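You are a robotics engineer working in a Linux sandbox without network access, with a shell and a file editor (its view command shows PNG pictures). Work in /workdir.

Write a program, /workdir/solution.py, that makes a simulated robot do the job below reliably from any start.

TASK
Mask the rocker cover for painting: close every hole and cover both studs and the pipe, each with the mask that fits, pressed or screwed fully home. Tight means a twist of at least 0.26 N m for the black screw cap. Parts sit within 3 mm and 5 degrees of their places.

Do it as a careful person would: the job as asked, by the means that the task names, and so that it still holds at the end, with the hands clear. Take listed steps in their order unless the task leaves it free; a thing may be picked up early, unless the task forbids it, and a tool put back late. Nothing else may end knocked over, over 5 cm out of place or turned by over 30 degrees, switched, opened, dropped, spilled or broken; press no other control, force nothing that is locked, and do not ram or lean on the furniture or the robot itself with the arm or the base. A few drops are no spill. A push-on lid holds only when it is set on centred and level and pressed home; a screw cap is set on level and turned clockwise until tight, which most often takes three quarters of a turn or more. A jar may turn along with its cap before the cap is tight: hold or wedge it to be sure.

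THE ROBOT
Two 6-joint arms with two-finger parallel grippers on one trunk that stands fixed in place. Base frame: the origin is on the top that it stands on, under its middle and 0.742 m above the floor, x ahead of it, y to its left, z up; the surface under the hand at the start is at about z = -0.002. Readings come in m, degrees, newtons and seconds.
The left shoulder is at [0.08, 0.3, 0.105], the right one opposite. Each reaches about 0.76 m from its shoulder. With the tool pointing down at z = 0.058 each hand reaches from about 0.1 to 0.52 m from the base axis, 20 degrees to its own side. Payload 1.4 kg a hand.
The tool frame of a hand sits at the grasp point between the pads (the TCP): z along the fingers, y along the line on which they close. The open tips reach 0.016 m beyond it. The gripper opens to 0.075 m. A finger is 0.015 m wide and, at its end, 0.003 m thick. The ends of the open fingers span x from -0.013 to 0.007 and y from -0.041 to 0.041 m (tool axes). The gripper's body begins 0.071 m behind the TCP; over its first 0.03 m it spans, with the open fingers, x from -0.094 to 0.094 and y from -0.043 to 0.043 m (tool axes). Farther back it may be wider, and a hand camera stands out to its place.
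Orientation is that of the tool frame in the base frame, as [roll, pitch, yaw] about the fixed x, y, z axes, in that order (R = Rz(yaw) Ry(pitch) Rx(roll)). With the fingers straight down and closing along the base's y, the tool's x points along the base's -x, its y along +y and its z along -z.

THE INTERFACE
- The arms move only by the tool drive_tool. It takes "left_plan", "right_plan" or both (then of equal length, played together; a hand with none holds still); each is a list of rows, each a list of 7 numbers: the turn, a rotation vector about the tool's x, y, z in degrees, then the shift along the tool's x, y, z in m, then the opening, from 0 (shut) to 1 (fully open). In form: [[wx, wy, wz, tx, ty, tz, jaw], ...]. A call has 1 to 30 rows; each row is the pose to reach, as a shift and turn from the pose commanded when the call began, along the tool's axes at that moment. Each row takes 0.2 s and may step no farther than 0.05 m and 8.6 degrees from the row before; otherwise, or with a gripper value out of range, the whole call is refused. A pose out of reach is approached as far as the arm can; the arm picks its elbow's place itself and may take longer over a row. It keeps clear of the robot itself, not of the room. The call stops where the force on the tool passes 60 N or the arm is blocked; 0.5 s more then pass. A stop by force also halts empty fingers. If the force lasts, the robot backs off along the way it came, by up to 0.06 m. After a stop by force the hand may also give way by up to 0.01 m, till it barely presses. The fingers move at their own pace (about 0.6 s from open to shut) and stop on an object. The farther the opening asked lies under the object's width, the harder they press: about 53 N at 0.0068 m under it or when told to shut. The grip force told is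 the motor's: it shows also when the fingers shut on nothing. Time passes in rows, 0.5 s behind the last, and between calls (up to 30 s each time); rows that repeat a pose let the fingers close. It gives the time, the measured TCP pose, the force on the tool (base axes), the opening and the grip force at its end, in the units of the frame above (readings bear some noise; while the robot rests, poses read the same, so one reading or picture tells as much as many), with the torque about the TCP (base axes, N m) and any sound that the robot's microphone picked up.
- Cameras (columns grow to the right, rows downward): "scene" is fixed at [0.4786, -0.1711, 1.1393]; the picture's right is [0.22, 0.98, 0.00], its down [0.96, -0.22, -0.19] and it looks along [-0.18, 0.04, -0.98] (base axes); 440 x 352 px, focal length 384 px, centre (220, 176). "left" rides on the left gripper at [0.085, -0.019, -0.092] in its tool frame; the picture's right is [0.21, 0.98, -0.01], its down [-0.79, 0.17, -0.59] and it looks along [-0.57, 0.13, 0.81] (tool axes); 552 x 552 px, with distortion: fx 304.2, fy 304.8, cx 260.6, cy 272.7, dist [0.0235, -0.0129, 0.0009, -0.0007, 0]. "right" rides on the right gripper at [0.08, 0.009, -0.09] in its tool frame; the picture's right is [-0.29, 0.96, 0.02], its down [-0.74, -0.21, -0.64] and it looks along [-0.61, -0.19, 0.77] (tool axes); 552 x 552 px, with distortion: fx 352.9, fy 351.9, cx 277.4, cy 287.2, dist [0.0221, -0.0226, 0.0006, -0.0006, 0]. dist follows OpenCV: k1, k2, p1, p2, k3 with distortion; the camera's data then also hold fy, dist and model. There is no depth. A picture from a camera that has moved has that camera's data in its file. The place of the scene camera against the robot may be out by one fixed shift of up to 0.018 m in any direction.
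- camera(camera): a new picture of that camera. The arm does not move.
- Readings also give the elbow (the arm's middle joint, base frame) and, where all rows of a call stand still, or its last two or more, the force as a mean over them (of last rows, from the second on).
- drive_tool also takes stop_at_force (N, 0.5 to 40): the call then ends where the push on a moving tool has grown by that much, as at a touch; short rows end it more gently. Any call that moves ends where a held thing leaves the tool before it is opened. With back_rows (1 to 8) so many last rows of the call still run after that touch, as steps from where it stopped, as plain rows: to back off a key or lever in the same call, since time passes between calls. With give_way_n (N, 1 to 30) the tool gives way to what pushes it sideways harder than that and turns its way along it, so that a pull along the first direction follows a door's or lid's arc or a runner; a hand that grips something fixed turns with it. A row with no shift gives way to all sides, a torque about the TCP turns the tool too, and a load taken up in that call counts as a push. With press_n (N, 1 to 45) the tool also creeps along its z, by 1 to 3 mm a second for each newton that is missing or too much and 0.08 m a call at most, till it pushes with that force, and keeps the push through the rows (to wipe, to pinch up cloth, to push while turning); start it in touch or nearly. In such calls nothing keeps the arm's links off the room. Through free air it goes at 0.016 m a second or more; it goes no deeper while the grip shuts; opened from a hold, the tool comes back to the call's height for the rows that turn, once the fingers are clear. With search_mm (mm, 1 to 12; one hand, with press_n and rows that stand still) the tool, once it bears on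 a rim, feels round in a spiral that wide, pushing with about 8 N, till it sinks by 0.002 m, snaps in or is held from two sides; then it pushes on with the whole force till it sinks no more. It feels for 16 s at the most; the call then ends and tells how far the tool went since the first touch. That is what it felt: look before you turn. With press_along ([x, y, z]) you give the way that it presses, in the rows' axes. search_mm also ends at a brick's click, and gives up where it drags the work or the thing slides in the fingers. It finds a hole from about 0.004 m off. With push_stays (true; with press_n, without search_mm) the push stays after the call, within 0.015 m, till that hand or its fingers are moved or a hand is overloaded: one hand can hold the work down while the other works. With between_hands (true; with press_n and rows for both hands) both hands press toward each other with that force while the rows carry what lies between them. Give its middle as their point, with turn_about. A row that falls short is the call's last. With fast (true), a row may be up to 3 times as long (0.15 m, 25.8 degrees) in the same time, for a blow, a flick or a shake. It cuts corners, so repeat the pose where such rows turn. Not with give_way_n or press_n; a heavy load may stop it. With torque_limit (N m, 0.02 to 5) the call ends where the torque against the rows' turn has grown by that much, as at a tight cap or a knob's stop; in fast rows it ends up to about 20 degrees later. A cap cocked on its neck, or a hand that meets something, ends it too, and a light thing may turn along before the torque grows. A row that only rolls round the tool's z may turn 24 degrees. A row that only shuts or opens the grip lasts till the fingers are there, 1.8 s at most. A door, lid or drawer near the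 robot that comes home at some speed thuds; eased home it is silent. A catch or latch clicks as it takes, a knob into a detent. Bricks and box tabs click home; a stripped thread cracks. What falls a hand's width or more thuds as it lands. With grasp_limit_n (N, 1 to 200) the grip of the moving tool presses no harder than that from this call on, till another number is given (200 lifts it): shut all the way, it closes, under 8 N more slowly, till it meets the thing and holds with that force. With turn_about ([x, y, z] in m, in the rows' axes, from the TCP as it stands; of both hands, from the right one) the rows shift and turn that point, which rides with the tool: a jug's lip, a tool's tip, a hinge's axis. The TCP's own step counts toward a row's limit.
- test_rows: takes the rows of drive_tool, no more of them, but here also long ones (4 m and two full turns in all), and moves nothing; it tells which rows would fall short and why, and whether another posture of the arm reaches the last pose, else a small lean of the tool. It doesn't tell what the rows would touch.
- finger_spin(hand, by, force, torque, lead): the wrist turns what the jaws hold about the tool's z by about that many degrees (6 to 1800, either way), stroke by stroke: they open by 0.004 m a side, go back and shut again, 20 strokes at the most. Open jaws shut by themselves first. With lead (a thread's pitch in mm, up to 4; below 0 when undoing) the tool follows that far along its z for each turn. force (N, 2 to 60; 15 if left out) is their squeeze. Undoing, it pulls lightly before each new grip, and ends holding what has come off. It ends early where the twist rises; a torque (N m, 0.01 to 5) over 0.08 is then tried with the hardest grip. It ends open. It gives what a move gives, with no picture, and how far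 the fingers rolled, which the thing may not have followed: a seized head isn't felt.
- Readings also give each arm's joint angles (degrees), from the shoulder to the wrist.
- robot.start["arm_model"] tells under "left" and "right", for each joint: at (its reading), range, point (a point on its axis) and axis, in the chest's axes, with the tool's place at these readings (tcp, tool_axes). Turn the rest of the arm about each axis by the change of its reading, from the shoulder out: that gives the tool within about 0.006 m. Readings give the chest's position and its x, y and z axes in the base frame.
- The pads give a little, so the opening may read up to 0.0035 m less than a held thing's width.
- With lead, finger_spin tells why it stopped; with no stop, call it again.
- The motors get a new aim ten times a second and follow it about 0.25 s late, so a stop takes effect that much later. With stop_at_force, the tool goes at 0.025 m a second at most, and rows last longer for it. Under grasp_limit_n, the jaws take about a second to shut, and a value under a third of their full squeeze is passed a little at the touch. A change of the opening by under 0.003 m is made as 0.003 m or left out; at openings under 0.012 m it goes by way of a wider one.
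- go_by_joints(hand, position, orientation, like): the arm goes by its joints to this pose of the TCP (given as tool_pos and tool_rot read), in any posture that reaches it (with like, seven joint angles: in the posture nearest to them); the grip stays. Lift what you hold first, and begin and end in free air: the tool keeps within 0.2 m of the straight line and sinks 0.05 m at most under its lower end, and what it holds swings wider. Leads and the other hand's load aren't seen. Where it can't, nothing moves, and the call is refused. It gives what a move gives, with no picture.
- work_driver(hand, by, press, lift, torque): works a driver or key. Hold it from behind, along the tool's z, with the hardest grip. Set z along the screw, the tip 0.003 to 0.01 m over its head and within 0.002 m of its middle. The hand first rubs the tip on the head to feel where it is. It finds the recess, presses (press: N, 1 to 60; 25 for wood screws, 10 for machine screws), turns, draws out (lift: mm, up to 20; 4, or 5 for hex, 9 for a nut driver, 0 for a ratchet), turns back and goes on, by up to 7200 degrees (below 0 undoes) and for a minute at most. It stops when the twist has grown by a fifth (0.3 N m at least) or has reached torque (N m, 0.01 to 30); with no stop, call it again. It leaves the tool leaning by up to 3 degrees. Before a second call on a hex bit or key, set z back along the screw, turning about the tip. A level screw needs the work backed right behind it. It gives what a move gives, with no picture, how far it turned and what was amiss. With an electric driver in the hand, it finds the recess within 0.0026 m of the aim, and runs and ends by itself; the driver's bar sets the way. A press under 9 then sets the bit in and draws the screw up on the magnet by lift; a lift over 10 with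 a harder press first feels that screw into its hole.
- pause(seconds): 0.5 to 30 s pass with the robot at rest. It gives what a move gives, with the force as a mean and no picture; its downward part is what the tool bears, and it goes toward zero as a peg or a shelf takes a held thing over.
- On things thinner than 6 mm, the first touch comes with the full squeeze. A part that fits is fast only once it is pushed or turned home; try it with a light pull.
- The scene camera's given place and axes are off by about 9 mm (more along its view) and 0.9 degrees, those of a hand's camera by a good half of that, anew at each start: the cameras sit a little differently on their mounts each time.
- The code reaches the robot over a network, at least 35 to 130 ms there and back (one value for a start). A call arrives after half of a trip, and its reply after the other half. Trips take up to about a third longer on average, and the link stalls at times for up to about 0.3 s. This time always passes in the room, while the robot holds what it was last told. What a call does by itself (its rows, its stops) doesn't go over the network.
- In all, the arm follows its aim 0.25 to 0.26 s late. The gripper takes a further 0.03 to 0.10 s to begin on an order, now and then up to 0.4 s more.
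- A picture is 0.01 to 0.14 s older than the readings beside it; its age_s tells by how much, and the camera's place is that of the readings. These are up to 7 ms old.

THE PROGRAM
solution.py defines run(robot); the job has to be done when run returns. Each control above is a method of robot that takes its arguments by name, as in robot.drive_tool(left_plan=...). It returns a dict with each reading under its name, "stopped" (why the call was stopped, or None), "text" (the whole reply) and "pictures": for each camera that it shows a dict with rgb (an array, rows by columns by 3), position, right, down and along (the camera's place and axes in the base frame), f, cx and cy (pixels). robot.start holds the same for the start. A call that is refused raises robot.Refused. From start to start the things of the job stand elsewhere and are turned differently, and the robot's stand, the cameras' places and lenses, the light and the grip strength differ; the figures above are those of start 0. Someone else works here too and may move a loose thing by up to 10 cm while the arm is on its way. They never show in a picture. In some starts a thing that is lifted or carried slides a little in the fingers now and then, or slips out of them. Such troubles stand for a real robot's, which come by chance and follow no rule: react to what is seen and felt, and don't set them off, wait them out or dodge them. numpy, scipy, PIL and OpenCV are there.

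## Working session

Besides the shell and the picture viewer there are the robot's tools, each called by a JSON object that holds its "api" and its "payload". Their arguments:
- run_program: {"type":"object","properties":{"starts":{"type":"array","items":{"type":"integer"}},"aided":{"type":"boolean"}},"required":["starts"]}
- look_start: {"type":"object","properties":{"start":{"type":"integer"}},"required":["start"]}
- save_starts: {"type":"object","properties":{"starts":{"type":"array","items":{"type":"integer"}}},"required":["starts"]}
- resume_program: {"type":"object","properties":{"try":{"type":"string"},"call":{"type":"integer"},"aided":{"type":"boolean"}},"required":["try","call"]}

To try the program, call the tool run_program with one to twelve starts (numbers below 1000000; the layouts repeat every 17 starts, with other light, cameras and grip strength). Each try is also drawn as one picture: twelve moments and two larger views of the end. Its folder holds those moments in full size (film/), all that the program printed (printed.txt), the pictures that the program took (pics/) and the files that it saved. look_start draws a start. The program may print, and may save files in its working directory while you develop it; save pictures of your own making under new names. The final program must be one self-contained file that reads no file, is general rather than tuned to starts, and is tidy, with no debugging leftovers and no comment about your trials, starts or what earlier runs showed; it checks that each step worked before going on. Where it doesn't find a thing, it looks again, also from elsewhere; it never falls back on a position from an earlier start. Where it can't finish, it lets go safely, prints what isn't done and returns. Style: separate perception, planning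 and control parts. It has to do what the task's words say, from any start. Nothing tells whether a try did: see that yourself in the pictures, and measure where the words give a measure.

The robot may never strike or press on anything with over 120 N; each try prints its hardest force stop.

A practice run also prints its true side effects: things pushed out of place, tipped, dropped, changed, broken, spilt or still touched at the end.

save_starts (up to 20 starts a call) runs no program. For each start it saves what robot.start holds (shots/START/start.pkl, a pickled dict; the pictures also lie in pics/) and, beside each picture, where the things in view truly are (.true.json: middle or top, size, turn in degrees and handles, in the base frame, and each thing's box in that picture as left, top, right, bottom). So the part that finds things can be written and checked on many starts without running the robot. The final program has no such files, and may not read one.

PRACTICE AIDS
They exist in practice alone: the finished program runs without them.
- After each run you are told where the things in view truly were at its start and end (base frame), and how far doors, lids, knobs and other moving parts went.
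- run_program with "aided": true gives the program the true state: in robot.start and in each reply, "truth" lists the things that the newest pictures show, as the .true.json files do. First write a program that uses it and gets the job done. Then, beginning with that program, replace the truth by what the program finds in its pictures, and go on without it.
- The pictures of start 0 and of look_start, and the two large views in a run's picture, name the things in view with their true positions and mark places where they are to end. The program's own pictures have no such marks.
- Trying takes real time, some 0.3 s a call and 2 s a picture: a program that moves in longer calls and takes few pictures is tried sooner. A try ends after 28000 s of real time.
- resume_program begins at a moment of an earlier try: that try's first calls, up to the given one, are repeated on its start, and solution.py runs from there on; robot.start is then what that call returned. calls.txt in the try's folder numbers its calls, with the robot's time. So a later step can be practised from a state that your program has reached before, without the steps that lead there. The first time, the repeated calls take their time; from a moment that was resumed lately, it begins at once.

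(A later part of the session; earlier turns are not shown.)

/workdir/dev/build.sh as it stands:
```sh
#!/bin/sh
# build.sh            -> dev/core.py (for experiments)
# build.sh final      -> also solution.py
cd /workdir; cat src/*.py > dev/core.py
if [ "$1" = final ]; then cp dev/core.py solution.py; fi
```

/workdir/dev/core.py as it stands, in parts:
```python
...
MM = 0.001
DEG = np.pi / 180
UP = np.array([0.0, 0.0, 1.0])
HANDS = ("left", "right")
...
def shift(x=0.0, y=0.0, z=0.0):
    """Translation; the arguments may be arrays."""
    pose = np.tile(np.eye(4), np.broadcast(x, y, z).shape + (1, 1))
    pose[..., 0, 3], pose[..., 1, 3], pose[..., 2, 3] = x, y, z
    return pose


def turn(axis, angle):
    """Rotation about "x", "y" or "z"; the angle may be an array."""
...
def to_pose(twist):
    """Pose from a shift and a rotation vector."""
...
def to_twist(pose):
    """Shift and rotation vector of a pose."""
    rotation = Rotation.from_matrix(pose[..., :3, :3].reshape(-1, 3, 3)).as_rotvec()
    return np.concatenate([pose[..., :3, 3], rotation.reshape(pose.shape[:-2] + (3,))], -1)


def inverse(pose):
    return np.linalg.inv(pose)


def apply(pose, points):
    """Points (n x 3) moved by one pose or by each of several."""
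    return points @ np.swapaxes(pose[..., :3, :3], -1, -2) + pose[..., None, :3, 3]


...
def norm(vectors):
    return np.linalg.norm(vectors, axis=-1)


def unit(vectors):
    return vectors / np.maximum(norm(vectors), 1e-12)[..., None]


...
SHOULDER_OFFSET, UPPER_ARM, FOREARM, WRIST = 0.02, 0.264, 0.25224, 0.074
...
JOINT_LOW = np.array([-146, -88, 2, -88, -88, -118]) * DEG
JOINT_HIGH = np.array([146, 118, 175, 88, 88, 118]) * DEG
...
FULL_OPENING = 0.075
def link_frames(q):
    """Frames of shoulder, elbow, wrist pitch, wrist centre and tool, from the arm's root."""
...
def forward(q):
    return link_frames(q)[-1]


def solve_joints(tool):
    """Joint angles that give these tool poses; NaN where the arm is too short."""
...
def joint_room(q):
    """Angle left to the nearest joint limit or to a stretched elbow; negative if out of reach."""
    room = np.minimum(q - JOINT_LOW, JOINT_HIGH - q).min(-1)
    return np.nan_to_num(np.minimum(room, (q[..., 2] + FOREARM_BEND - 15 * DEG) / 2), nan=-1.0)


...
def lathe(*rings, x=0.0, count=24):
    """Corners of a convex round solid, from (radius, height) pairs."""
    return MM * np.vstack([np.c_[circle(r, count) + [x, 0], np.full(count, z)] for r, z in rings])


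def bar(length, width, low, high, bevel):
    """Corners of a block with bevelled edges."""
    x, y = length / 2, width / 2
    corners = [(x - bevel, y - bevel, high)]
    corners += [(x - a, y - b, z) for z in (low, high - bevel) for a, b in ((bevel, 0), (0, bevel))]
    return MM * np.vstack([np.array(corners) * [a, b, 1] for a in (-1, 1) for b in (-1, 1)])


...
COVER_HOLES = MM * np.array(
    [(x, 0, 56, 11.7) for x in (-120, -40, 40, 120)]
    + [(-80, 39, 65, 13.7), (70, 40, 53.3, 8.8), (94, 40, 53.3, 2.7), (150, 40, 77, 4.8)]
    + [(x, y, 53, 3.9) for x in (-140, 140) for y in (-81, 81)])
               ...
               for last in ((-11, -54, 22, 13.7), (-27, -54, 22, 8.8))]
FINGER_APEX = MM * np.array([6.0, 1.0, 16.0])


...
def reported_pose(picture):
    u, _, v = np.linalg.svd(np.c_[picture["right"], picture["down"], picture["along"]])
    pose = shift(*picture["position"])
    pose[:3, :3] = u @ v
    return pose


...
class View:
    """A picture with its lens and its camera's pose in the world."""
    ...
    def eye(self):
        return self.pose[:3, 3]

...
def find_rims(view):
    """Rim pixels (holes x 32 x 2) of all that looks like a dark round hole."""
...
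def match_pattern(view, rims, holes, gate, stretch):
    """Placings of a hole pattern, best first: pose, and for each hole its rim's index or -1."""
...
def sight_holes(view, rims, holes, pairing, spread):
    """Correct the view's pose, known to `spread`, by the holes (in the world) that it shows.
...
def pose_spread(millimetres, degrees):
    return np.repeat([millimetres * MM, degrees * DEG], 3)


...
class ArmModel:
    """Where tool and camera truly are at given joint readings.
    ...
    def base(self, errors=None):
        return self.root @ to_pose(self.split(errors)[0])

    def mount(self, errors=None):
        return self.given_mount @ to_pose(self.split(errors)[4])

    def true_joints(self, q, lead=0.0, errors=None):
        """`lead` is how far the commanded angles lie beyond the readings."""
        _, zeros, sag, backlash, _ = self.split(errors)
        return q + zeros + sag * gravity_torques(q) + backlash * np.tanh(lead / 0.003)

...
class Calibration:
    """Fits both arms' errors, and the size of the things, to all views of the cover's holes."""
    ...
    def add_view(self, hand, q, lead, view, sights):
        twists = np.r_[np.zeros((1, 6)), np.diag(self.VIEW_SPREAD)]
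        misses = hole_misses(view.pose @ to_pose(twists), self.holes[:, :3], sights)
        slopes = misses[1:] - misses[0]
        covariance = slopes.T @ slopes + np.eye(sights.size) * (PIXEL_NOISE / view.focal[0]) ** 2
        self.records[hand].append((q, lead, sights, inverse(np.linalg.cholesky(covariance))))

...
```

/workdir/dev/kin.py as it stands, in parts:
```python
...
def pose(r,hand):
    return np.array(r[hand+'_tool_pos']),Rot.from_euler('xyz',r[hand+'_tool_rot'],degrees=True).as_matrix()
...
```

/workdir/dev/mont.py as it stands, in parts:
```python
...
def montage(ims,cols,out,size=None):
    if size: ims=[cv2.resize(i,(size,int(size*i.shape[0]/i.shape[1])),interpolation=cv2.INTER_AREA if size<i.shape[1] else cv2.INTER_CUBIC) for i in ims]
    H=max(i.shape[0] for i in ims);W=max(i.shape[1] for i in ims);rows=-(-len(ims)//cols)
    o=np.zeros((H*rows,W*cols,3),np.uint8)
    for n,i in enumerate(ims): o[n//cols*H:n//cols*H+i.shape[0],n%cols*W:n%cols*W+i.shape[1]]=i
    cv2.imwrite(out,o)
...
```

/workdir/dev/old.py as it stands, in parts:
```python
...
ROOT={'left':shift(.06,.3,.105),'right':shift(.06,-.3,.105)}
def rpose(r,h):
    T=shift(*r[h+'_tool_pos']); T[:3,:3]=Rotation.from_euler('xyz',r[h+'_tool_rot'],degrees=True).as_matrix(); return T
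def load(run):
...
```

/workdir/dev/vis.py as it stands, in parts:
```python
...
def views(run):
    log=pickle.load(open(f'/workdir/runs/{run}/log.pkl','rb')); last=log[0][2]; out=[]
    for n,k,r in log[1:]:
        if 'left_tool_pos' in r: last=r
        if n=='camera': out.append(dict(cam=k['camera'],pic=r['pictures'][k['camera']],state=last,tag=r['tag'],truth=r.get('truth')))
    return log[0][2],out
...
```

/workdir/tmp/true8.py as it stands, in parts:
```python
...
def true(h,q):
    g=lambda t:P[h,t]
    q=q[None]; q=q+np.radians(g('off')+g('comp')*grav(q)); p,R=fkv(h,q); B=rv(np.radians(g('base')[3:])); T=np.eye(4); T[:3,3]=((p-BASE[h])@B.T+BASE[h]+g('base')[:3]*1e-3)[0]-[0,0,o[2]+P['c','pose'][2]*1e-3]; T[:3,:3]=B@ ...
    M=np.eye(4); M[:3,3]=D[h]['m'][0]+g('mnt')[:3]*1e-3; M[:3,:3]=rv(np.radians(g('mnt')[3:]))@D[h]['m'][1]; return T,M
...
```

View /workdir/tmp/a.png

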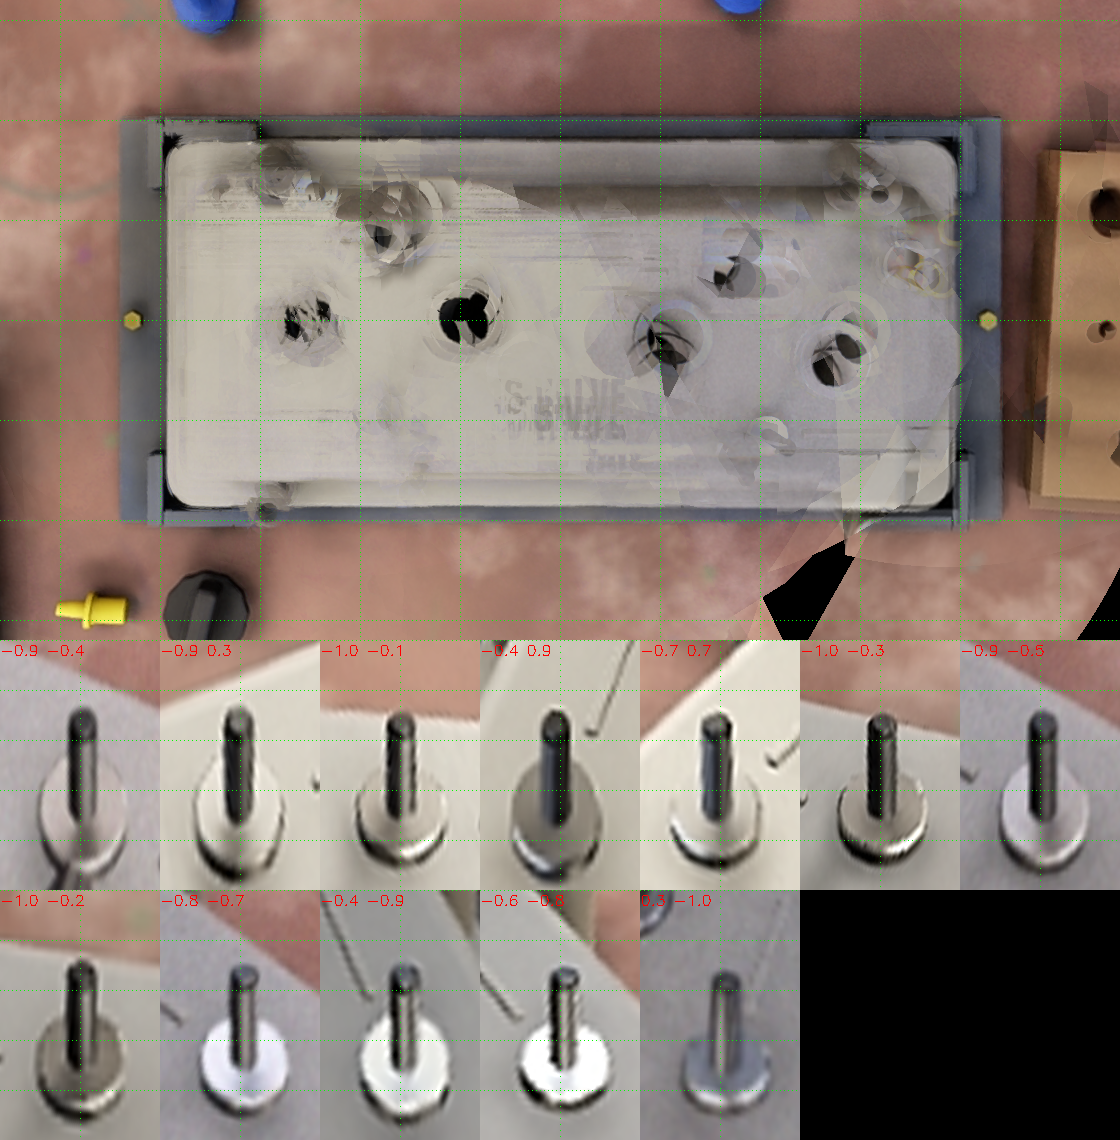

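```bash
cd /workdir; cat >> dev/old.py <<'E'
def truth(s):
    "things of start s, filled up from the other starts of its layout"
    out=[]
    for n in [s]*(s<80)+[a for a in range(s%17,80,17) if a!=s]:
        for c in ('scene','left','right'):
            for t in json.load(open(f'/workdir/shots/{n}/pics/000_{c}.true.json'))['things']:
                if not any(o['name']==t['name'] and norm(np.subtract(o['centre'],t['centre'])[:2])<0.03 for o in out): out.append(t)
    return out
E
cat > tmp/s7.py <<'E'
import sys; sys.path.insert(0,'dev')
from old import *
bad=0; ims=[]
for s in range(80):
    st=pickle.load(open(f'shots/{s}/start.pkl','rb')); w=View(st['pictures']['scene']); t=[t for t in truth(s) if t['name']=='rocker cover'][0]
    if len(truth(s))!=16: print('n',s,len(truth(s)))
    P=match_pattern(w,find_rims(w),COVER_HOLES[:6],8*MM,0.12); T=shift(*t['centre'][:2])@turn('z',t['yaw']*DEG)
    e=to_twist(inverse(T)@P[0][0])[[0,1,5]]/[MM,MM,DEG] if P else np.full(3,99)
    if abs(e).max()>30 or (P[0][1]>=0).sum()<4: print(s,e,P and P[0][1]); ims.append(w.rgb[...,::-1])
montage(ims[:16],4,'tmp/a.png',350)
E
python3 tmp/s7.py
```

```text
n 1 15
7 [ 4.29 11.02 -0.06] [ 8 -1 10 -1 -1  9]
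8 [-6.28 15.5  -1.67] [ 0 -1  9 -1 -1  6]Traceback (most recent call last):
  File "/workdir/tmp/s7.py", line 5, in <module>
    st=pickle.load(open(f'shots/{s}/start.pkl','rb')); w=View(st['pictures']['scene']); t=[t for t in truth(s) if t['name']=='rocker cover'][0]
                                                                                          ~~~~~~~~~~~~~~~~~~~~~~~~~~~~~~~~~~~~~~~~~~~~~~~~~~^^^
IndexError: list index out of range
```

```bash
cd /workdir; sed -i "s/t=\[t for t in truth(s) if t\['name'\]=='rocker cover'\]\[0\]/t=([t for t in truth(s) if t['name']=='rocker cover']+[dict(centre=[0,0],yaw=0)])[0]/" tmp/s7.py; python3 tmp/s7.py
```

```text
n 1 15
7 [ 4.29 11.02 -0.06] [ 8 -1 10 -1 -1  9]
8 [-6.28 15.5  -1.67] [ 0 -1  9 -1 -1  6]
n 9 14
9 [335.77 162.58  85.96] [ 5  2  1  0 13  8]
n 10 15
n 11 15
n 15 15
n 18 15
25 [ 5.4  17.8  -0.66] [-1 -1  9 10 -1  8]
n 26 14
26 [327.31 165.07  85.14] [ 8  9  3  1 12  7]
n 27 15
n 28 15
29 [-3.52 27.25 -0.1 ] [-1 -1  0  1 -1  2]
n 32 15
32 [12.21  2.88  0.54] [-1 -1  8  7 -1  6]
33 [-292.2  -143.67  -33.75] [ 3 -1 -1 -1  4 -1]
n 35 15
40 [-20.84  36.37  -0.64] [5 1 3 4 0 2]
41 [ 4.81 17.35  0.39] [-1 -1  6 11 -1  7]
n 43 14
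43 [341.06 163.53  85.72] [ 0  2  6 12  1  5]
n 44 15
44 [-5.81 -4.1   0.2 ] [ 2 10 -1 -1 -1  8]
n 45 15
n 49 15
50 [205.48  13.41   2.04] [ 6 12 -1  9 -1 -1]
n 52 15
55 [-429.89   47.21  -50.9 ] [-1 -1  1 -1 -1  5]
58 [14.32  7.68  0.58] [ 1 -1 11 -1 -1 10]
n 60 14
60 [347.64 131.86  86.05] [ 1  2  3 11  0  6]
n 61 15
61 [ 0.51 -1.74  0.68] [ 0 11 -1 -1 -1 10]
n 62 15
n 66 15
66 [ -0.08 -12.12  -0.53] [-1 -1  8  5 -1  7]
67 [201.06 -38.36  -4.92] [17 -1 -1 11 16 -1]
n 69 15
72 [-31.02   6.5    0.97] [0 1 3 5 2 4]
n 77 14
77 [346.69 172.78  84.58] [ 1  2  4 12  0  3]
n 78 15
n 79 15
```

View /workdir/tmp/a.png

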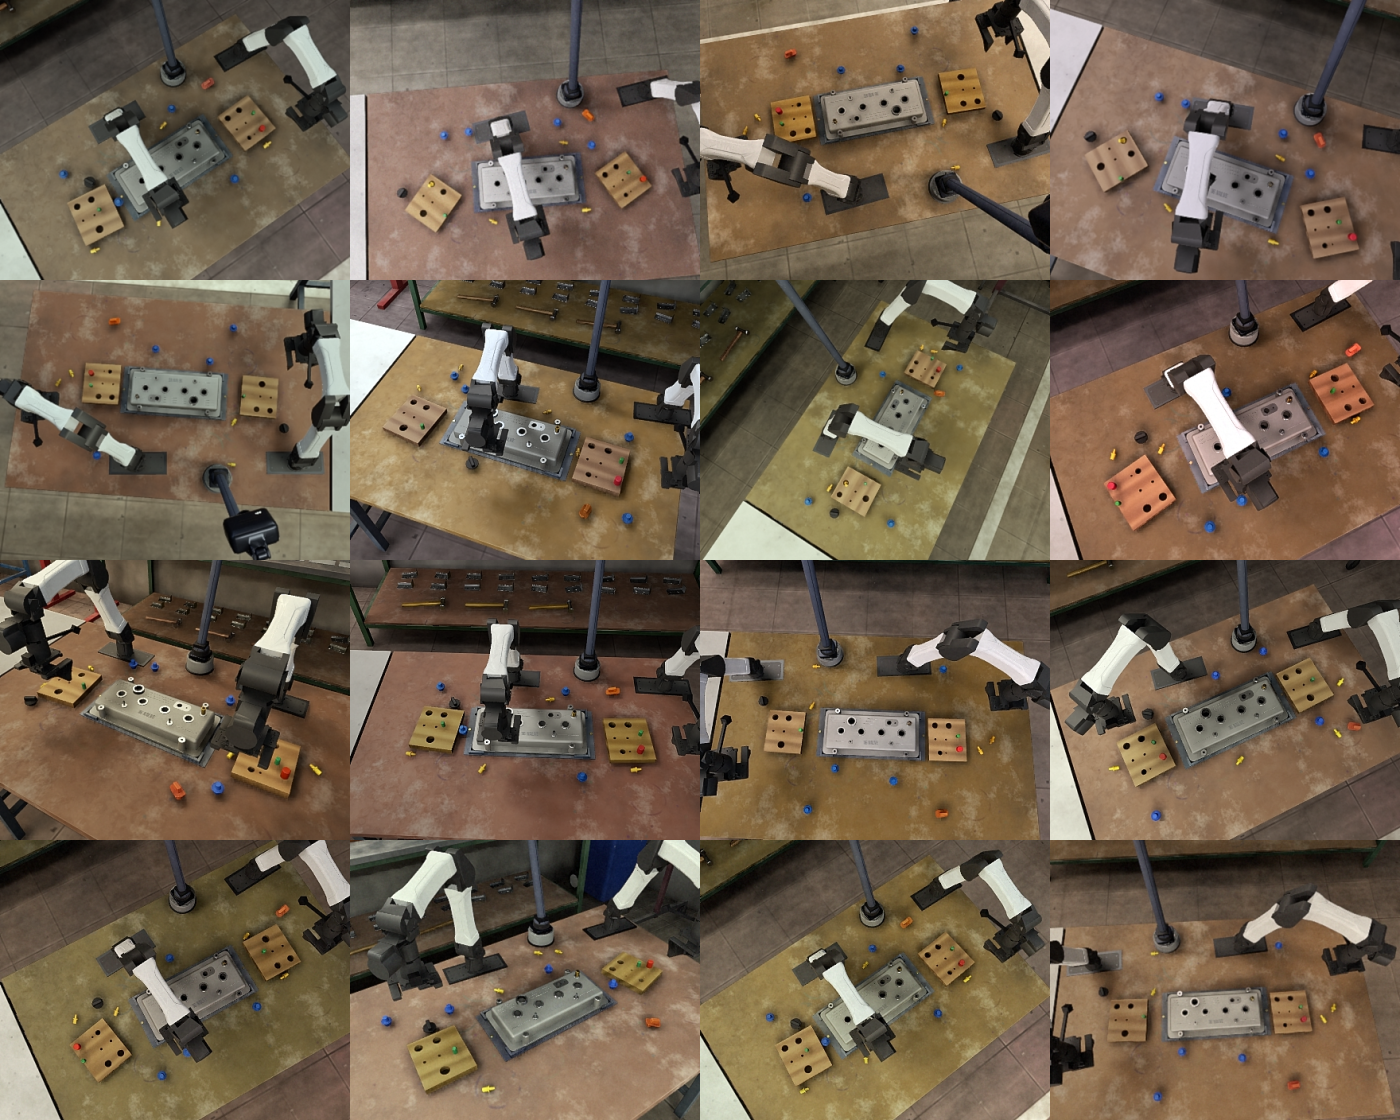

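```bash
cd /workdir; python3 - <<'E'
s=open('src/10_models.py').read()
s=s.replace("FINGER_APEX = MM * np.array([6.0, 1.0, 16.0])\n",'''

@dataclass(frozen=True)
class Hold:
    """A place to grip a mask: its middle, and the width across it for each closing direction."""
    middle: np.ndarray
    widths: tuple
    from_top: bool


@dataclass(frozen=True, eq=False)
class Kind:
    """A kind of mask. Its frame has the origin at the leading end and z toward the handle."""
    name: str
    plug: list
    head: list
    holds: tuple
    depth: float
    is_round: bool = True

    @property
    def solids(self):
        return self.plug + self.head

    @property
    def points(self):
        return np.vstack(self.solids)

    @property
    def height(self):
        return self.points[:, 2].max()

    @property
    def middle(self):
        return UP * self.height / 2

    @property
    def radius(self):
        return norm(self.points - self.middle).max()

    def scaled(self, scale):
        holds = tuple(Hold(hold.middle * scale, tuple((spin, width * scale) for spin, width in hold.widths),
                           hold.from_top) for hold in self.holds)
        plug, head = ([solid * scale for solid in solids] for solids in (self.plug, self.head))
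        return Kind(self.name, plug, head, holds, self.depth * scale, self.is_round)


def round_hold(height, width, from_top, x=0.0):
    return Hold(MM * np.array([x, 0, height]), tuple((a * DEG, width * MM) for a in range(0, 360, 10)), from_top)


def bar_hold(height, length, width):
    widths = tuple((a * DEG, (length if a % 180 else width) * MM) for a in range(0, 360, 90))
    return Hold(MM * height * UP, widths, True)


def sensor_plate(low, high):
    return np.vstack([lathe((radius, low), (radius, high), x=end * (26 - radius)) + [0, side * (14 - radius) * MM, 0]
                      for end, radius in ((-1, 7), (1, 12.4)) for side in (-1, 1)])


KINDS = (
    Kind("green stud cap", [], [lathe((6.5, 0), (6.5, 20), (4.5, 22))],
         (round_hold(16, 13, True), round_hold(3, 13, False)), 18 * MM),
    Kind("red pipe cap", [], [lathe((10.5, 0), (10.5, 25), (8.5, 27))],
         (round_hold(19, 21, True), round_hold(5, 21, False)), 21 * MM),
    Kind("orange sensor mask", [lathe((7.5, 0), (9, 13), x=-12)], [sensor_plate(13, 16), bar(30, 12, 16, 32, 1.5)],
         (bar_hold(25, 30, 12), round_hold(5, 16, False, x=-12)), 13 * MM, is_round=False),
    Kind("black screw cap", [lathe((13, 0), (13, 10))], [lathe((21, 10), (21, 15), count=12), bar(38, 11, 15, 31, 1.5)],
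         (bar_hold(24, 38, 11), round_hold(2, 26, False)), 10 * MM, is_round=False),
    Kind("blue bung", [lathe((9, 0), (12, 16))], [lathe((16, 16), (16, 19)), lathe((7.5, 19), (7.5, 34), (6.5, 35))],
         (round_hold(27.5, 15, True), round_hold(7.5, 22, False)), 16 * MM),
    Kind("yellow bung", [lathe((2.8, 0), (4, 14))], [lathe((8.5, 14), (8.5, 17)), lathe((6, 17), (6, 32), (5, 33))],
         (round_hold(25.5, 12, True), round_hold(6, 7.5, False)), 14 * MM),
)

# For each of these kinds, the mouths of its seats on the cover.
SEATS = (
    [(-80, -42, 73.5), (80, -42, 73.5)],
    [(150, 40, 77)],
    [(82, 40, 53.3)],
    [(-80, 39, 65)],
    [(x, 0, 56) for x in (-120, -40, 40, 120)],
    [(x, y, 53) for x in (-140, 140) for y in (-81, 81)],
)

ARM_ROOTS = {"left": shift(0.06, 0.3, 0.105), "right": shift(0.06, -0.3, 0.105)}
INWARD = {"left": -1.0, "right": 1.0}
FINGER_APEX = MM * np.array([5.0, 1.6, 16.0])
PAD_MIDDLE = MM * np.array([1.0, 0.0, 10.0])

# Sections of a finger: z, lowest x, highest x and thickness.
FINGER_SECTIONS = MM * np.array([(16, -3, 6, 3), (0, -19, 7, 6), (-22, -43, 7, 11), (-50, -90, 7, 27)])


def gripper_solids(opening):
    """Convex solids of the fingers and the gripper's body in the tool frame."""
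    rings = [np.array([(x, y, z) for x in (low, high) for y in (opening / 2, opening / 2 + thickness)])
             for z, low, high, thickness in FINGER_SECTIONS]
    body = MM * np.array(list(itertools.product((-94, 9), (-60, 60), (-85, -50))))
    return [np.vstack(pair) * [1, side, 1] for pair in zip(rings, rings[1:]) for side in (-1, 1)] + [body]


def hand_balls(opening, eye):
    """Balls (x, y, z, radius) that fill the hand, in the tool frame; `eye` is its camera's place."""
    balls = []
    for z in MM * np.array([14.5, 10, 5, -1, -8, -16, -25, -35, -45]):
        low, high, thickness = (np.interp(-z, -FINGER_SECTIONS[:, 0], column) for column in FINGER_SECTIONS.T[1:])
        radius = thickness / 2
        for x in np.linspace(low + radius, high - radius, 2 if z > 0 else 3):
            balls += [(x, side * (opening / 2 + radius), z, radius) for side in (-1, 1)]
    balls += [MM * np.array([x, y, -68, 23]) for x in (-80, -44, -8) for y in (-32, 0, 32)]
    balls += [MM * np.array(ball) for ball in ((-44, 0, -110, 38), (-44, 0, -160, 44), (10, 0, -100, 18), (45, 0, -100, 18))]
    return np.array(balls + [(*(eye + [8 * MM, 0, -8 * MM]), 30 * MM)])
''')
open('src/10_models.py','w').write(s)
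E
cat > src/30_planning.py <<'E'
# ======================================================================================
# Planning
# ======================================================================================

class Setback(Exception):
    """A step could not be planned or did not work."""


def block(pose, half_x, half_y, top, rounding=0.0):
    """An obstacle that stands on the bench."""
    return pose[0, 3], pose[1, 3], pose[0, 0], pose[1, 0], half_x, half_y, top, rounding


def column(point, radius, top):
    return block(shift(*point[:2]), radius, radius, top, radius)


def block_distances(blocks, points):
    """Distances (... x blocks) beside and above each block."""
    x, y, cos, sin, half_x, half_y, top, rounding = np.array(blocks, np.float32).T
    points = points.astype(np.float32)
    dx, dy = points[..., :1] - x, points[..., 1:2] - y
    a, b = np.abs(cos * dx + sin * dy) + (rounding - half_x), np.abs(cos * dy - sin * dx) + (rounding - half_y)
    return corner_distance(a, b) - rounding, points[..., 2:3] - top


def corner_distance(a, b):
    return np.where((a > 0) & (b > 0), np.sqrt(a * a + b * b), np.maximum(a, b))


def free_distance(blocks, points):
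    """Distance of points from the blocks and the bench."""
    return np.minimum(corner_distance(*block_distances(blocks, points)).min(-1), points[..., 2])


def in_sight(blocks, eyes, target, margin):
    """Whether nothing comes within `margin` of the lines from the eyes to near the target."""
    line = target + unit(eyes - target)[:, None] * np.arange(15 * MM, 0.15, 10 * MM)[:, None]
    return corner_distance(*block_distances(blocks, line)).min((1, 2)) > margin


def moved_balls(poses, balls):
    centres = apply(poses, balls[:, :3])
    return np.concatenate([centres, np.broadcast_to(balls[:, 3:], centres.shape[:-1] + (1,))], -1)


def ball_gaps(first, second):
    """Least gap between two sets of balls."""
    a, b = first[..., :3], second[..., :3]
    squares = (a * a).sum(-1)[..., None] + (b * b).sum(-1)[..., None, :] - 2 * a @ np.swapaxes(b, -1, -2)
    return (np.sqrt(np.abs(squares)) - first[..., 3:] - second[..., None, :, 3]).min((-1, -2))


def link_balls(model, q):
    """Balls that fill upper arm and forearm."""
    frames = link_frames(model.true_joints(q))
    links = [np.array([(0, 0, z, 45 * MM) for z in np.linspace(0.06, length, 5)]) for length in (UPPER_ARM, FOREARM)]
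    return np.concatenate([moved_balls(model.base() @ frame, link) for frame, link in zip(frames, links)], -2)


@dataclass
class Space:
    """The room as one arm meets it: blocks, the other arm's balls and its own load's balls."""
    model: ArmModel
    blocks: list
    other: np.ndarray
    load: np.ndarray

    def hand(self, opening):
        return np.vstack([hand_balls(opening, self.model.mount()[:3, 3]), self.load])

    def balls(self, q, opening):
        return np.concatenate([moved_balls(self.model.tool(q), self.hand(opening)), link_balls(self.model, q)], -2)

    def clearance(self, q, opening):
        """Least free gap round the arm in each of these postures."""
        if not len(q):
            return np.zeros(0)
        balls = self.balls(q, opening)
        gaps = (free_distance(self.blocks, balls) - balls[..., 3]).min(-1)
        gaps = np.minimum(gaps, ball_gaps(balls[:, :-10], balls[:, -10:-5]))
        return np.minimum(gaps, ball_gaps(balls, self.other)) if len(self.other) else gaps

    def route(self, start, goal, opening, random):
        """Postures that lead from start to goal through free air."""
        ends = self.clearance(np.array([start, goal]), opening) - 2 * MM

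        def shortfall(postures):
            legs = [np.linspace(a, b, 2 + int(np.abs(b - a).max() / (2.5 * DEG))) for a, b in zip(postures, postures[1:])]
            path = np.vstack(legs)
            run = np.r_[0, np.cumsum(norm(np.diff(forward(path)[:, :3, 3], axis=0)))]
            wanted = np.minimum(np.minimum(ends[0] + 0.15 * run, ends[1] + 0.15 * (run[-1] - run)), ROUTE_MARGIN)
            return (wanted - self.clearance(path, opening)).max()

        def detours():
            yield []
            for lift, shares in itertools.product((5, 10, 18, 30, 45), ((0.5,), (0.2, 0.8), (0.0, 1.0))):
                yield [start + (goal - start) * share - np.array([0, 0.7, 0.7, 0, 0, 0]) * lift * DEG for share in shares]
            for _ in range(60):
                yield [end + random.normal([0, -15, -15, 0, 0, 0], 20) * DEG for end in (start, goal)]

        best, least = None, np.inf
        for detour in detours():
            detour = [np.clip(q, np.maximum(JOINT_LOW, [-3, -3, 0.55, -3, -3, -3]), JOINT_HIGH) for q in detour]
            lack = shortfall([start, *detour, goal])
            if lack < least:
                best, least = [*detour, goal], lack
            if lack <= 0:
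                break
        if least > ROUTE_MARGIN / 2:
            raise Setback("no free way")
        return best


ROUTE_MARGIN = 22 * MM
JOINT_MARGIN = 2.5 * DEG


def viewpoints(space, target, opening, random, distances, elevations, margin=25 * MM, count=1500):
    """Postures from which the hand's camera sees a point, clear of the fingers."""
    elevation, azimuth = random.uniform(*elevations, count) * DEG, random.uniform(0, 2 * np.pi, count)
    cameras = (shift(*target) @ turn("z", azimuth) @ turn("y", np.pi / 2 + elevation)
               @ shift(z=-random.uniform(*distances, count)) @ turn("z", random.uniform(0, 2 * np.pi, count))
               @ turn("y", random.uniform(-12, 12, count) * DEG) @ turn("x", -random.uniform(20, 27, count) * DEG))
    q = space.model.joints(cameras @ inverse(space.model.mount()))
    q = q[(joint_room(q) > JOINT_MARGIN) & in_sight(space.blocks, cameras[:, :3, 3], target, 8 * MM)][:250]
    return q[space.clearance(q, opening) > margin]


def varied_tour(postures, start, count):
    """Some of the postures, as unlike each other as can be, in a short order."""
    chosen = []
    for _ in range(min(count, len(postures))):
        differences = (postures[:, None] - np.array(chosen or [postures.mean(0)])) * [2, 1, 1, 1, 1, 0.6]
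        chosen.append(postures[norm(differences).min(1).argmax()])
    tour = [start]
    while chosen:
        tour.append(chosen.pop(norm(np.array(chosen) - tour[-1]).argmin()))
    return tour[1:]


E
cat > src/40_control.py <<'E'
# ======================================================================================
# Control
# ======================================================================================

class Stopped(Setback):
    """The robot ended a move early."""


class Arm:
    """Drives one arm. It keeps count of the commanded joint angles, since the soft joints
    rest short of them, and learns by how much they do so in each direction."""

    ROW_SHIFT, ROW_TURN, ROWS_PER_CALL = 45 * MM, 8 * DEG, 21
    SETTLING_ROWS = 3

    def __init__(self, robot, readings, hand):
        self.robot, self.readings, self.hand = robot, readings, hand
        self.root = ARM_ROOTS[hand]
        self.model = ArmModel(self.root, inverse(self.read_pose) @ reported_pose(self.picture()))
        self.aim, self.jaw = self.q, self.opening
        self.play = np.outer([-1, 1], [0.35, 1.1, 0.8, 0.6, 0.8, 0.75]) * DEG
        self.correction = np.eye(4)

    # Readings

    def reading(self, name):
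        return np.array(self.readings[f"{self.hand}_{name}"], float)

    @property
    def read_pose(self):
        rotation = Rotation.from_euler("xyz", self.reading("tool_rot"), degrees=True)
        return to_pose(np.r_[self.reading("tool_pos"), rotation.as_rotvec()])

    @property
    def q(self):
        return solve_joints(inverse(self.root) @ self.read_pose)

    @property
    def opening(self):
        return float(self.reading("opening"))

    @property
    def tool(self):
        """The tool's true pose, as far as it is known."""
        return self.model.tool(self.q, self.aim - self.q) @ self.correction

    def joints(self, tool):
        return self.model.joints(tool @ inverse(self.correction), self.aim - self.q)

    def picture(self):
        return self.robot.camera(camera=self.hand)["pictures"][self.hand]

    # Moves

    def command(self, aims, pace=1.0, rest=SETTLING_ROWS, **options):
        """Send the commanded angles through these postures; returns what the robot said."""
        rows = [self.aim]
        for aim in aims:
            if not np.isfinite(aim).all():
                raise Setback("out of reach")
            aim = np.clip(aim, JOINT_LOW, JOINT_HIGH)
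            poses = forward(np.linspace(rows[-1], aim, 21))
            steps = to_twist(inverse(poses[:-1]) @ poses[1:]) * 20 / pace
            count = max(norm(steps[:, :3]).max() / self.ROW_SHIFT, norm(steps[:, 3:]).max() / self.ROW_TURN)
            rows += list(np.linspace(rows[-1], aim, int(count) + 2)[1:])
        rows, said = rows[1:] + rows[-1:] * rest, ""
        for first in range(0, len(rows), self.ROWS_PER_CALL):
            batch = np.array(rows[first:first + self.ROWS_PER_CALL])
            twists = to_twist(inverse(forward(self.aim)) @ forward(batch))
            plan = np.c_[twists[:, 3:] / DEG, twists[:, :3], np.full(len(batch), min(self.jaw / FULL_OPENING, 1.0))]
            reply = self.robot.drive_tool(**{f"{self.hand}_plan": plan.tolist()}, **options)
            self.readings.update(reply)
            self.aim, said = batch[-1], said + reply["text"]
            if reply["stopped"]:
                self.regain_aim()
                raise Stopped(reply["stopped"])
        return said

    def regain_aim(self):
        """After a stop the commanded pose is unknown: command the present one anew."""
        self.aim = self.q
        try:
            self.readings.update(self.robot.go_by_joints(
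                hand=self.hand, position=self.reading("tool_pos").tolist(),
                orientation=self.reading("tool_rot").tolist(), like=self.reading("joint angles").tolist()))
        except self.robot.Refused as refusal:
            print(f"The {self.hand} arm keeps its aim: {refusal}")

    def led(self, goal):
        """Commanded angles that bring the joints to `goal` in spite of their play."""
        change = goal - self.q
        return np.where(np.abs(change) < 0.04 * DEG, self.aim, goal + np.where(change > 0, self.play[1], self.play[0]))

    def travel(self, postures, pace=1.0):
        """Go through postures in free air and come to rest in the last."""
        before = ([self.q] + list(postures))[-2]
        lead = np.where(postures[-1] > before, self.play[1], self.play[0])
        self.command([q + lead for q in postures[:-1]] + [postures[-1] + lead if len(postures) > 1 else self.led(postures[0])], pace)
        moved = np.outer([-1, 1], self.q - before) > 0.15 * DEG
        self.play = np.where(moved, np.clip(self.aim - self.q, -2.5 * DEG, 2.5 * DEG), self.play)

    def set_jaw(self, opening, **options):
        self.jaw = opening
        return self.command([], rest=5, **options)


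E
sh dev/build.sh
cat > dev/lab.py <<'E'
# development helpers: a logging robot and a small stand-in for the task layer
import sys,pickle,time,json; sys.path.insert(0,'/workdir/dev')
from core import *
np.set_printoptions(precision=2,suppress=True,linewidth=200)
class Log:
    def __init__(s,robot): s.robot=robot; s.log=[('start',{},robot.start)]; s.Refused=robot.Refused; s.start=robot.start; s.tag=None; s.truth=robot.start.get('truth')
    def __getattr__(s,n):
        f=getattr(s.robot,n)
        def g(**k):
            r=f(**k); r['tag']=s.tag; s.log.append((n,k,r))
            if r.get('truth'): s.truth=r['truth']
            return r
        return g
    def save(s): pickle.dump(s.log,open('log.pkl','wb'))
E
cat > solution.py <<'E'
import sys; sys.path.insert(0,'/workdir/dev')
from lab import *
def run(robot):
    R=Log(robot); rd=dict(robot.start); A={h:Arm(R,rd,h) for h in HANDS}; rng=np.random.default_rng(0); data=[]; views={h:[] for h in HANDS}
    fixed=[column([-.03,0],.06,1)]+[column(r[:3,3],.05,.13) for r in ARM_ROOTS.values()]; blocks=fixed+[block(shift(.33),.17,.5,.085)]
    def space(h):
        o=A['left' if h=='right' else 'right']; return Space(A[h].model,blocks,Space(o.model,[],None,np.zeros((0,4))).balls(o.q,o.opening),np.zeros((0,4)))
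    def go(h,q):
        a=A[h]; p=space(h).route(a.q,q,a.jaw,rng); b=([a.q]+p)[-2]; a.travel(p); data.append((h,'go',b,q,a.aim,a.q))
    park=lambda h:np.array([-80*INWARD[h],-20,85,70,0,0])*DEG
    for h in HANDS: go(h,park(h))
    w=View(R.camera(camera='scene')['pictures']['scene']); P=match_pattern(w,find_rims(w),COVER_HOLES[:6],8*MM,.12); cover=P[0][0]; blocks=fixed+[block(cover,.21,.1,.08),block(shift(.3),.4,.8,.05)]
    C=Calibration({h:A[h].model for h in HANDS},cover,1.0)
    try:
      for h,a in A.items():
        c=cover[:3,3]+[0,-0.04*INWARD[h],.09]; Q=viewpoints(space(h),c,.075,rng,(.17,.3),(35,85),.035); print(len(Q))
        for q in varied_tour(Q,a.q,22):
            go(h,q); w=View(a.picture()); w.q=solve_joints(inverse(a.root)@w.pose@inverse(a.model.given_mount)); w.lead=a.aim-w.q; w.creep=w.q-a.q; rims=find_rims(w)
            P=[p for p in match_pattern(w,rims,COVER_HOLES*C.scale,12*MM,0.25) if (abs(to_twist(inverse(C.cover)@p[0]))<[.08,.08,1,1,1,.25]).all()]
            w.s=np.full((12,2),np.nan); views[h].append(w)
            if P and (P[0][1]>=0).sum()>=3:
                w.s=sight_holes(w,rims,C.holes,P[0][1],pose_spread(20,4))
                if np.isfinite(w.s[:,0]).sum()>=4: C.add_view(h,w.q,w.lead,w,w.s)
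        print([int(np.isfinite(w.s[:,0]).sum()) for w in views[h]],np.std([w.creep for w in views[h]],0)/DEG)
        for n in range(8):
            while True:
                T=turn('z',rng.uniform(-.6,.6))@shift(rng.uniform(.2,.5),0,.03)@turn('y',np.pi-rng.uniform(0,.4))@turn('z',rng.uniform(-1.8,1.8)); q=solve_joints(shift(z=.02)@T)
                if joint_room(q)>.05 and space(h).clearance(q[None],.075)>.025: break
            go(h,q); g=solve_joints(T); e=[]
            for it in range(4):
                b=a.q; a.travel([g]); data.append((h,it,b,g,a.aim,a.q)); e.append((forward(a.q)-T)[:3,3]*1000)
            print(h,*e)
        go(h,park(h))
      a.regain_aim(); print(R.log[-1][2]['text'][:200],(a.q-a.aim)/DEG)
    finally: pickle.dump((C,views,data),open('cal.pkl','wb'))
E
```

```text
(no output)
```

{"api": "run_program", "payload": {"starts": [2,7], "aided": true}}

```text
start 2: the program crashed; ended at 0 s after 2 calls; force stops 0; side effects: none; picture: runs/012_start2/film.png
truly, at the start (base frame, m): blue bung middle [0.222, -0.498, 0.011], turned 102.0 degrees; blue bung middle [0.607, -0.457, 0.011], turned -56.0 degrees; blue bung middle [0.126, 0.183, 0.011], turned 97.0 degrees; blue bung middle [0.576, 0.116, 0.011], turned 171.0 degrees; yellow bung middle [0.496, -0.196, 0.002], turned -37.0 degrees; yellow bung middle [0.195, 0.208, 0.002], turned 125.0 degrees; yellow bung middle [0.505, -0.331, 0.002], turned 110.0 degrees; yellow bung middle [0.229, 0.039, 0.002], turned 175.0 degrees; green stud cap middle [0.355, 0.345, 0.027], turned 35.0 degrees; green stud cap middle [0.345, -0.316, 0.027], turned -169.0 degrees; red pipe cap middle [0.41, -0.327, 0.03], turned 155.0 degrees; black screw cap middle [0.212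, -0.292, 0.009], turned 13.0 degrees; orange sensor mask middle [0.36, 0.428, 0.008], turned -136.0 degrees; mask board middle [0.353, 0.309, 0.005], turned 93.0 degrees; mask board middle [0.363, -0.37, 0.005], turned 82.0 degrees; rocker cover middle [0.354, -0.047, 0.036], turned 90.0 degrees
truly, at the end (base frame, m): blue bung middle [0.222, -0.498, 0.011], turned 102.0 degrees; blue bung middle [0.607, -0.457, 0.011], turned -56.0 degrees; blue bung middle [0.126, 0.183, 0.011], turned 97.0 degrees; blue bung middle [0.576, 0.116, 0.011], turned 171.0 degrees; yellow bung middle [0.496, -0.196, 0.002], turned -37.0 degrees; yellow bung middle [0.195, 0.208, 0.002], turned 125.0 degrees; yellow bung middle [0.505, -0.331, 0.002], turned 110.0 degrees; yellow bung middle [0.229, 0.039, 0.002], turned 175.0 degrees; green stud cap middle [0.355, 0.345, 0.027], turned 35.0 degrees; green stud cap middle [0.345, -0.316, 0.027], turned -169.0 degrees; red pipe cap middle [0.41, -0.327, 0.03], turned 155.0 degrees; black screw cap middle [0.212, -0.292, 0.009], turned 13.0 degrees; orange sensor mask middle [0.36, 0.428, 0.008], turned -136.0 degrees; mask board middle [0.353, 0.309, 0.005], turned 93.0 degrees; mask board middle [0.363, -0.37, 0.005], turned 82.0 degrees; rocker cover middle [0.354, -0.047, 0.036], turned 90.0 degrees
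Traceback (most recent call last):
  File "solution.py", line 11, in run
    for h in HANDS: go(h,park(h))
                    ~~^^^^^^^^^^^
  File "solution.py", line 9, in go
    a=A[h]; p=space(h).route(a.q,q,a.jaw,rng); b=([a.q]+p)[-2]; a.travel(p); data.append((h,'go',b,q,a.aim,a.q))
              ~~~~~~~~~~~~~~^^^^^^^^^^^^^^^^^
  File "/workdir/dev/core.py", line 724, in route
    raise Setback("no free way")
core.Setback: no free way

start 7: the program crashed; ended at 0 s after 2 calls; force stops 0; side effects: none; picture: runs/012_start7/film.png
truly, at the start (base frame, m): blue bung middle [0.344, -0.447, 0.015], turned -87.0 degrees; blue bung middle [0.142, -0.577, 0.015], turned 121.0 degrees; blue bung middle [0.497, -0.025, 0.015], turned -50.0 degrees; blue bung middle [0.129, -0.085, 0.015], turned -112.0 degrees; yellow bung middle [0.483, -0.354, 0.005], turned -82.0 degrees; yellow bung middle [0.45, 0.161, 0.005], turned -31.0 degrees; yellow bung middle [0.451, -0.606, 0.005], turned -48.0 degrees; yellow bung middle [0.171, -0.15, 0.005], turned 164.0 degrees; red pipe cap middle [0.388, 0.171, 0.033], turned 46.0 degrees; black screw cap middle [0.22, -0.506, 0.013], turned -147.0 degrees; orange sensor mask middle [0.112, 0.098, 0.011], turned -91.0 degrees; rocker cover middle [0.322, -0.209, 0.04], turned 92.0 degrees; mask board middle [0.334, 0.139, 0.008], turned 95.0 degrees; mask board middle [0.341, -0.543, 0.008], turned 86.0 degrees
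truly, at the end (base frame, m): blue bung middle [0.344, -0.447, 0.015], turned -87.0 degrees; blue bung middle [0.142, -0.577, 0.015], turned 121.0 degrees; blue bung middle [0.497, -0.025, 0.015], turned -50.0 degrees; blue bung middle [0.129, -0.085, 0.015], turned -112.0 degrees; yellow bung middle [0.483, -0.354, 0.005], turned -82.0 degrees; yellow bung middle [0.45, 0.161, 0.005], turned -31.0 degrees; yellow bung middle [0.451, -0.606, 0.005], turned -48.0 degrees; yellow bung middle [0.171, -0.15, 0.005], turned 164.0 degrees; red pipe cap middle [0.388, 0.171, 0.033], turned 46.0 degrees; black screw cap middle [0.22, -0.506, 0.013], turned -147.0 degrees; orange sensor mask middle [0.112, 0.098, 0.011], turned -91.0 degrees; rocker cover middle [0.322, -0.209, 0.04], turned 92.0 degrees; mask board middle [0.334, 0.139, 0.008], turned 95.0 degrees; mask board middle [0.341, -0.543, 0.008], turned 86.0 degrees
Traceback (most recent call last):
  File "solution.py", line 11, in run
    for h in HANDS: go(h,park(h))
                    ~~^^^^^^^^^^^
  File "solution.py", line 9, in go
    a=A[h]; p=space(h).route(a.q,q,a.jaw,rng); b=([a.q]+p)[-2]; a.travel(p); data.append((h,'go',b,q,a.aim,a.q))
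              ~~~~~~~~~~~~~~^^^^^^^^^^^^^^^^^
  File "/workdir/dev/core.py", line 724, in route
    raise Setback("no free way")
core.Setback: no free way
```

```bash
cd /workdir; cat > tmp/s8.py <<'E'
import sys; sys.path.insert(0,'dev')
from old import *
st=pickle.load(open('shots/2/start.pkl','rb')); h='left'
m=ArmModel(ROOT[h],inverse(rpose(st,h))@reported_pose(st['pictures'][h])); q=solve_joints(inverse(ROOT[h])@rpose(st,h)); print(q/DEG,st[h+'_joint angles'])
fixed=[column([-.03,0],.06,1)]+[column(r[:3,3],.05,.13) for r in ARM_ROOTS.values()]; blocks=fixed+[block(shift(.33),.17,.5,.085)]
S=Space(m,blocks,[],np.zeros((0,4))); b=S.balls(q,.075); print((free_distance(blocks,b)-b[:,3])*1000)
E
python3 tmp/s8.py
```

```text
[-0.69 24.77 77.43 78.09  0.8  -0.69] [0.7, 24.8, 0.0, 77.4, 78.1, 89.2, 0.7]
[  3.64   2.58   3.9    2.85   7.57   6.5    7.98   6.91  11.93  10.85  12.51  11.43  17.15  16.06  17.54  16.44  17.92  16.82  23.11  22.    23.61  22.49  24.1   22.98  29.93  28.78  30.54  29.4
  31.16  30.02  37.03  35.85  37.81  36.62  38.58  37.4   43.7   42.44  44.67  43.41  45.65  44.39  50.36  49.02  51.54  50.2   52.72  51.38  61.8   61.36  60.93  63.11  62.68  62.25  64.43  64.
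  63.56  89.65 133.61 101.63 102.91  95.85 -15.7   32.4   82.69 133.38 184.21 211.71 213.47 213.27 213.06 212.86]
```

```bash
cd /workdir; python3 - <<'E'
s=open('src/30_planning.py').read()
s=s.replace("""    links = [np.array([(0, 0, z, 45 * MM) for z in np.linspace(0.06, length, 5)]) for length in (UPPER_ARM, FOREARM)]
""","""    links = [np.array([(0, 0, z, 45 * MM) for z in np.linspace(*span, 5)]) for span in ((0.13, UPPER_ARM), (0.05, FOREARM))]
""")
open('src/30_planning.py','w').write(s)
E
sh dev/build.sh; sed -i 's/,.05,.13)/,.05,.11)/' solution.py
```

```text
(no output)
```

{"api": "run_program", "payload": {"starts": [2], "aided": true}}

```text
start 2: the program ran to its end; ended at 291 s after 179 calls; force stops 0; side effects: none; picture: runs/013_start2/film.png
truly, at the start (base frame, m): blue bung middle [0.222, -0.498, 0.011], turned 102.0 degrees; blue bung middle [0.607, -0.457, 0.011], turned -56.0 degrees; blue bung middle [0.126, 0.183, 0.011], turned 97.0 degrees; blue bung middle [0.576, 0.116, 0.011], turned 171.0 degrees; yellow bung middle [0.496, -0.196, 0.002], turned -37.0 degrees; yellow bung middle [0.195, 0.208, 0.002], turned 125.0 degrees; yellow bung middle [0.505, -0.331, 0.002], turned 110.0 degrees; yellow bung middle [0.229, 0.039, 0.002], turned 175.0 degrees; green stud cap middle [0.355, 0.345, 0.027], turned 35.0 degrees; green stud cap middle [0.345, -0.316, 0.027], turned -169.0 degrees; red pipe cap middle [0.41, -0.327, 0.03], turned 155.0 degrees; black screw cap middle [0.212, -0.292, 0.009], turned 13.0 degrees; orange sensor mask middle [0.36, 0.428, 0.008], turned -136.0 degrees; mask board middle [0.353, 0.309, 0.005], turned 93.0 degrees; mask board middle [0.363, -0.37, 0.005], turned 82.0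 degrees; rocker cover middle [0.354, -0.047, 0.036], turned 90.0 degrees
truly, at the end (base frame, m): blue bung middle [0.222, -0.498, 0.011], turned 102.0 degrees; blue bung middle [0.607, -0.457, 0.011], turned -56.0 degrees; blue bung middle [0.126, 0.183, 0.011], turned 97.0 degrees; blue bung middle [0.576, 0.116, 0.011], turned 171.0 degrees; yellow bung middle [0.496, -0.196, 0.002], turned -37.0 degrees; yellow bung middle [0.195, 0.208, 0.002], turned 125.0 degrees; yellow bung middle [0.229, 0.039, 0.002], turned 175.0 degrees; green stud cap middle [0.345, -0.316, 0.027], turned -169.0 degrees; red pipe cap middle [0.41, -0.327, 0.03], turned 155.0 degrees; black screw cap middle [0.212, -0.292, 0.009], turned 13.0 degrees; orange sensor mask middle [0.36, 0.428, 0.008], turned -136.0 degrees; mask board middle [0.363, -0.37, 0.005], turned 82.0 degrees; mask board middle [0.353, 0.309, 0.005], turned 93.0 degrees
169
[6, 0, 0, 8, 6, 0, 5, 6, 0, 9, 9, 7, 6, 8, 7, 5, 6, 5, 5, 10, 7, 6] [0.05 0.05 0.09 0.08 0.05 0.07]
left [-0.41 -1.18 -2.1 ] [ 0.59  0.22 -2.9 ] [-2.21  0.22  0.3 ] [ 0.29 -1.08 -0.3 ]
left [ 4.21 -2.52  5.1 ] [ 0.81 -1.12  1.1 ] [-1.29  0.78 -0.6 ] [ 0.41 -0.52 -0.2 ]
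left [-0.19  1.16 -4.7 ] [ 0.81 -1.04  2.  ] [ 0.81 -0.14  2.  ] [-0.89  0.36 -0.8 ]
left [1.11 0.2  1.3 ] [ 0.41  0.4  -1.6 ] [ 0.21  0.2  -1.  ] [ 0.41  0.1  -0.7 ]
left [ 0.35  0.1  -0.9 ] [0.35 0.2  1.7 ] [ 0.65 -0.   -0.3 ] [-1.45  0.2  -0.3 ]
left [ 0.47  0.95 -1.3 ] [1.07 0.65 0.3 ] [-1.03 -0.05 -2.5 ] [0.07 0.95 0.2 ]
left [-2.83 -0.22 -0.5 ] [-0.63  0.38 -3.1 ] [-0.43 -0.12 -1.  ] [-0.43 -0.02 -0.2 ]
left [  0.85  -3.36 -10.9 ] [ 0.75  0.94 -1.8 ] [ 0.95  0.24 -1.5 ] [ 1.25  1.04 -2.5 ]
189
[5, 4, 3, 7, 5, 4, 3, 5, 8, 11, 3, 4, 5, 5, 7, 5, 7, 8, 8, 9, 11, 7] [0.07 0.1  0.14 0.11 0.08 0.08]
right [ 1.15  0.18 -0.8 ] [-0.85 -1.02  0.3 ] [ 0.85 -0.02  0.6 ] [-1.85 -1.82 -0.5 ]
right [ 0.16 -0.49 -1.5 ] [ 0.36  0.81 -3.2 ] [-0.04 -0.29 -3.2 ] [-0.14 -0.39 -3.3 ]
right [ 0.57 -0.02 -0.9 ] [ 0.17  0.18 -0.2 ] [ 0.17  0.18 -0.2 ] [ 0.17  0.18 -0.2 ]
right [1.85 1.02 0.4 ] [ 0.55 -1.08 -0.6 ] [-0.55  0.42 -1.5 ] [-0.55  0.12  0.  ]
right [ 0.12 -1.01 -4.3 ] [ 0.52 -1.11 -2.5 ] [ 0.62 -0.71 -0.9 ] [ 0.32 -1.01 -0.2 ]
right [-1.93  0.21 -0.8 ] [ 0.57 -0.39 -0.2 ] [ 0.47  0.11 -0.1 ] [ 0.47 -0.69 -0.1 ]
right [ 0.07 -0.37 -1.1 ] [ 0.97 -0.37 -3.  ] [ 0.27  0.03 -2.9 ] [ 0.07 -0.77 -2.6 ]
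right [ 0.5   0.82 -5.8 ] [ 0.1   0.12 -6.2 ] [ 1.1  -1.78 -0.9 ] [ 0.3   0.12 -0.3 ]
t: 290.5
left_tool_pos: [0.1093, 0.5609, 0.3175]
left_tool_rot: [-179.1, 46.2, -100.4]
left_contact_force: [0.0, 0.5, 1.6]
left_wrist_torque: [0.03, 0.01, -0.04]
left_opening: 0.075
left_gripper_force [ 0.05  0.05 -0.04  0.09 -0.07  0.03]
```

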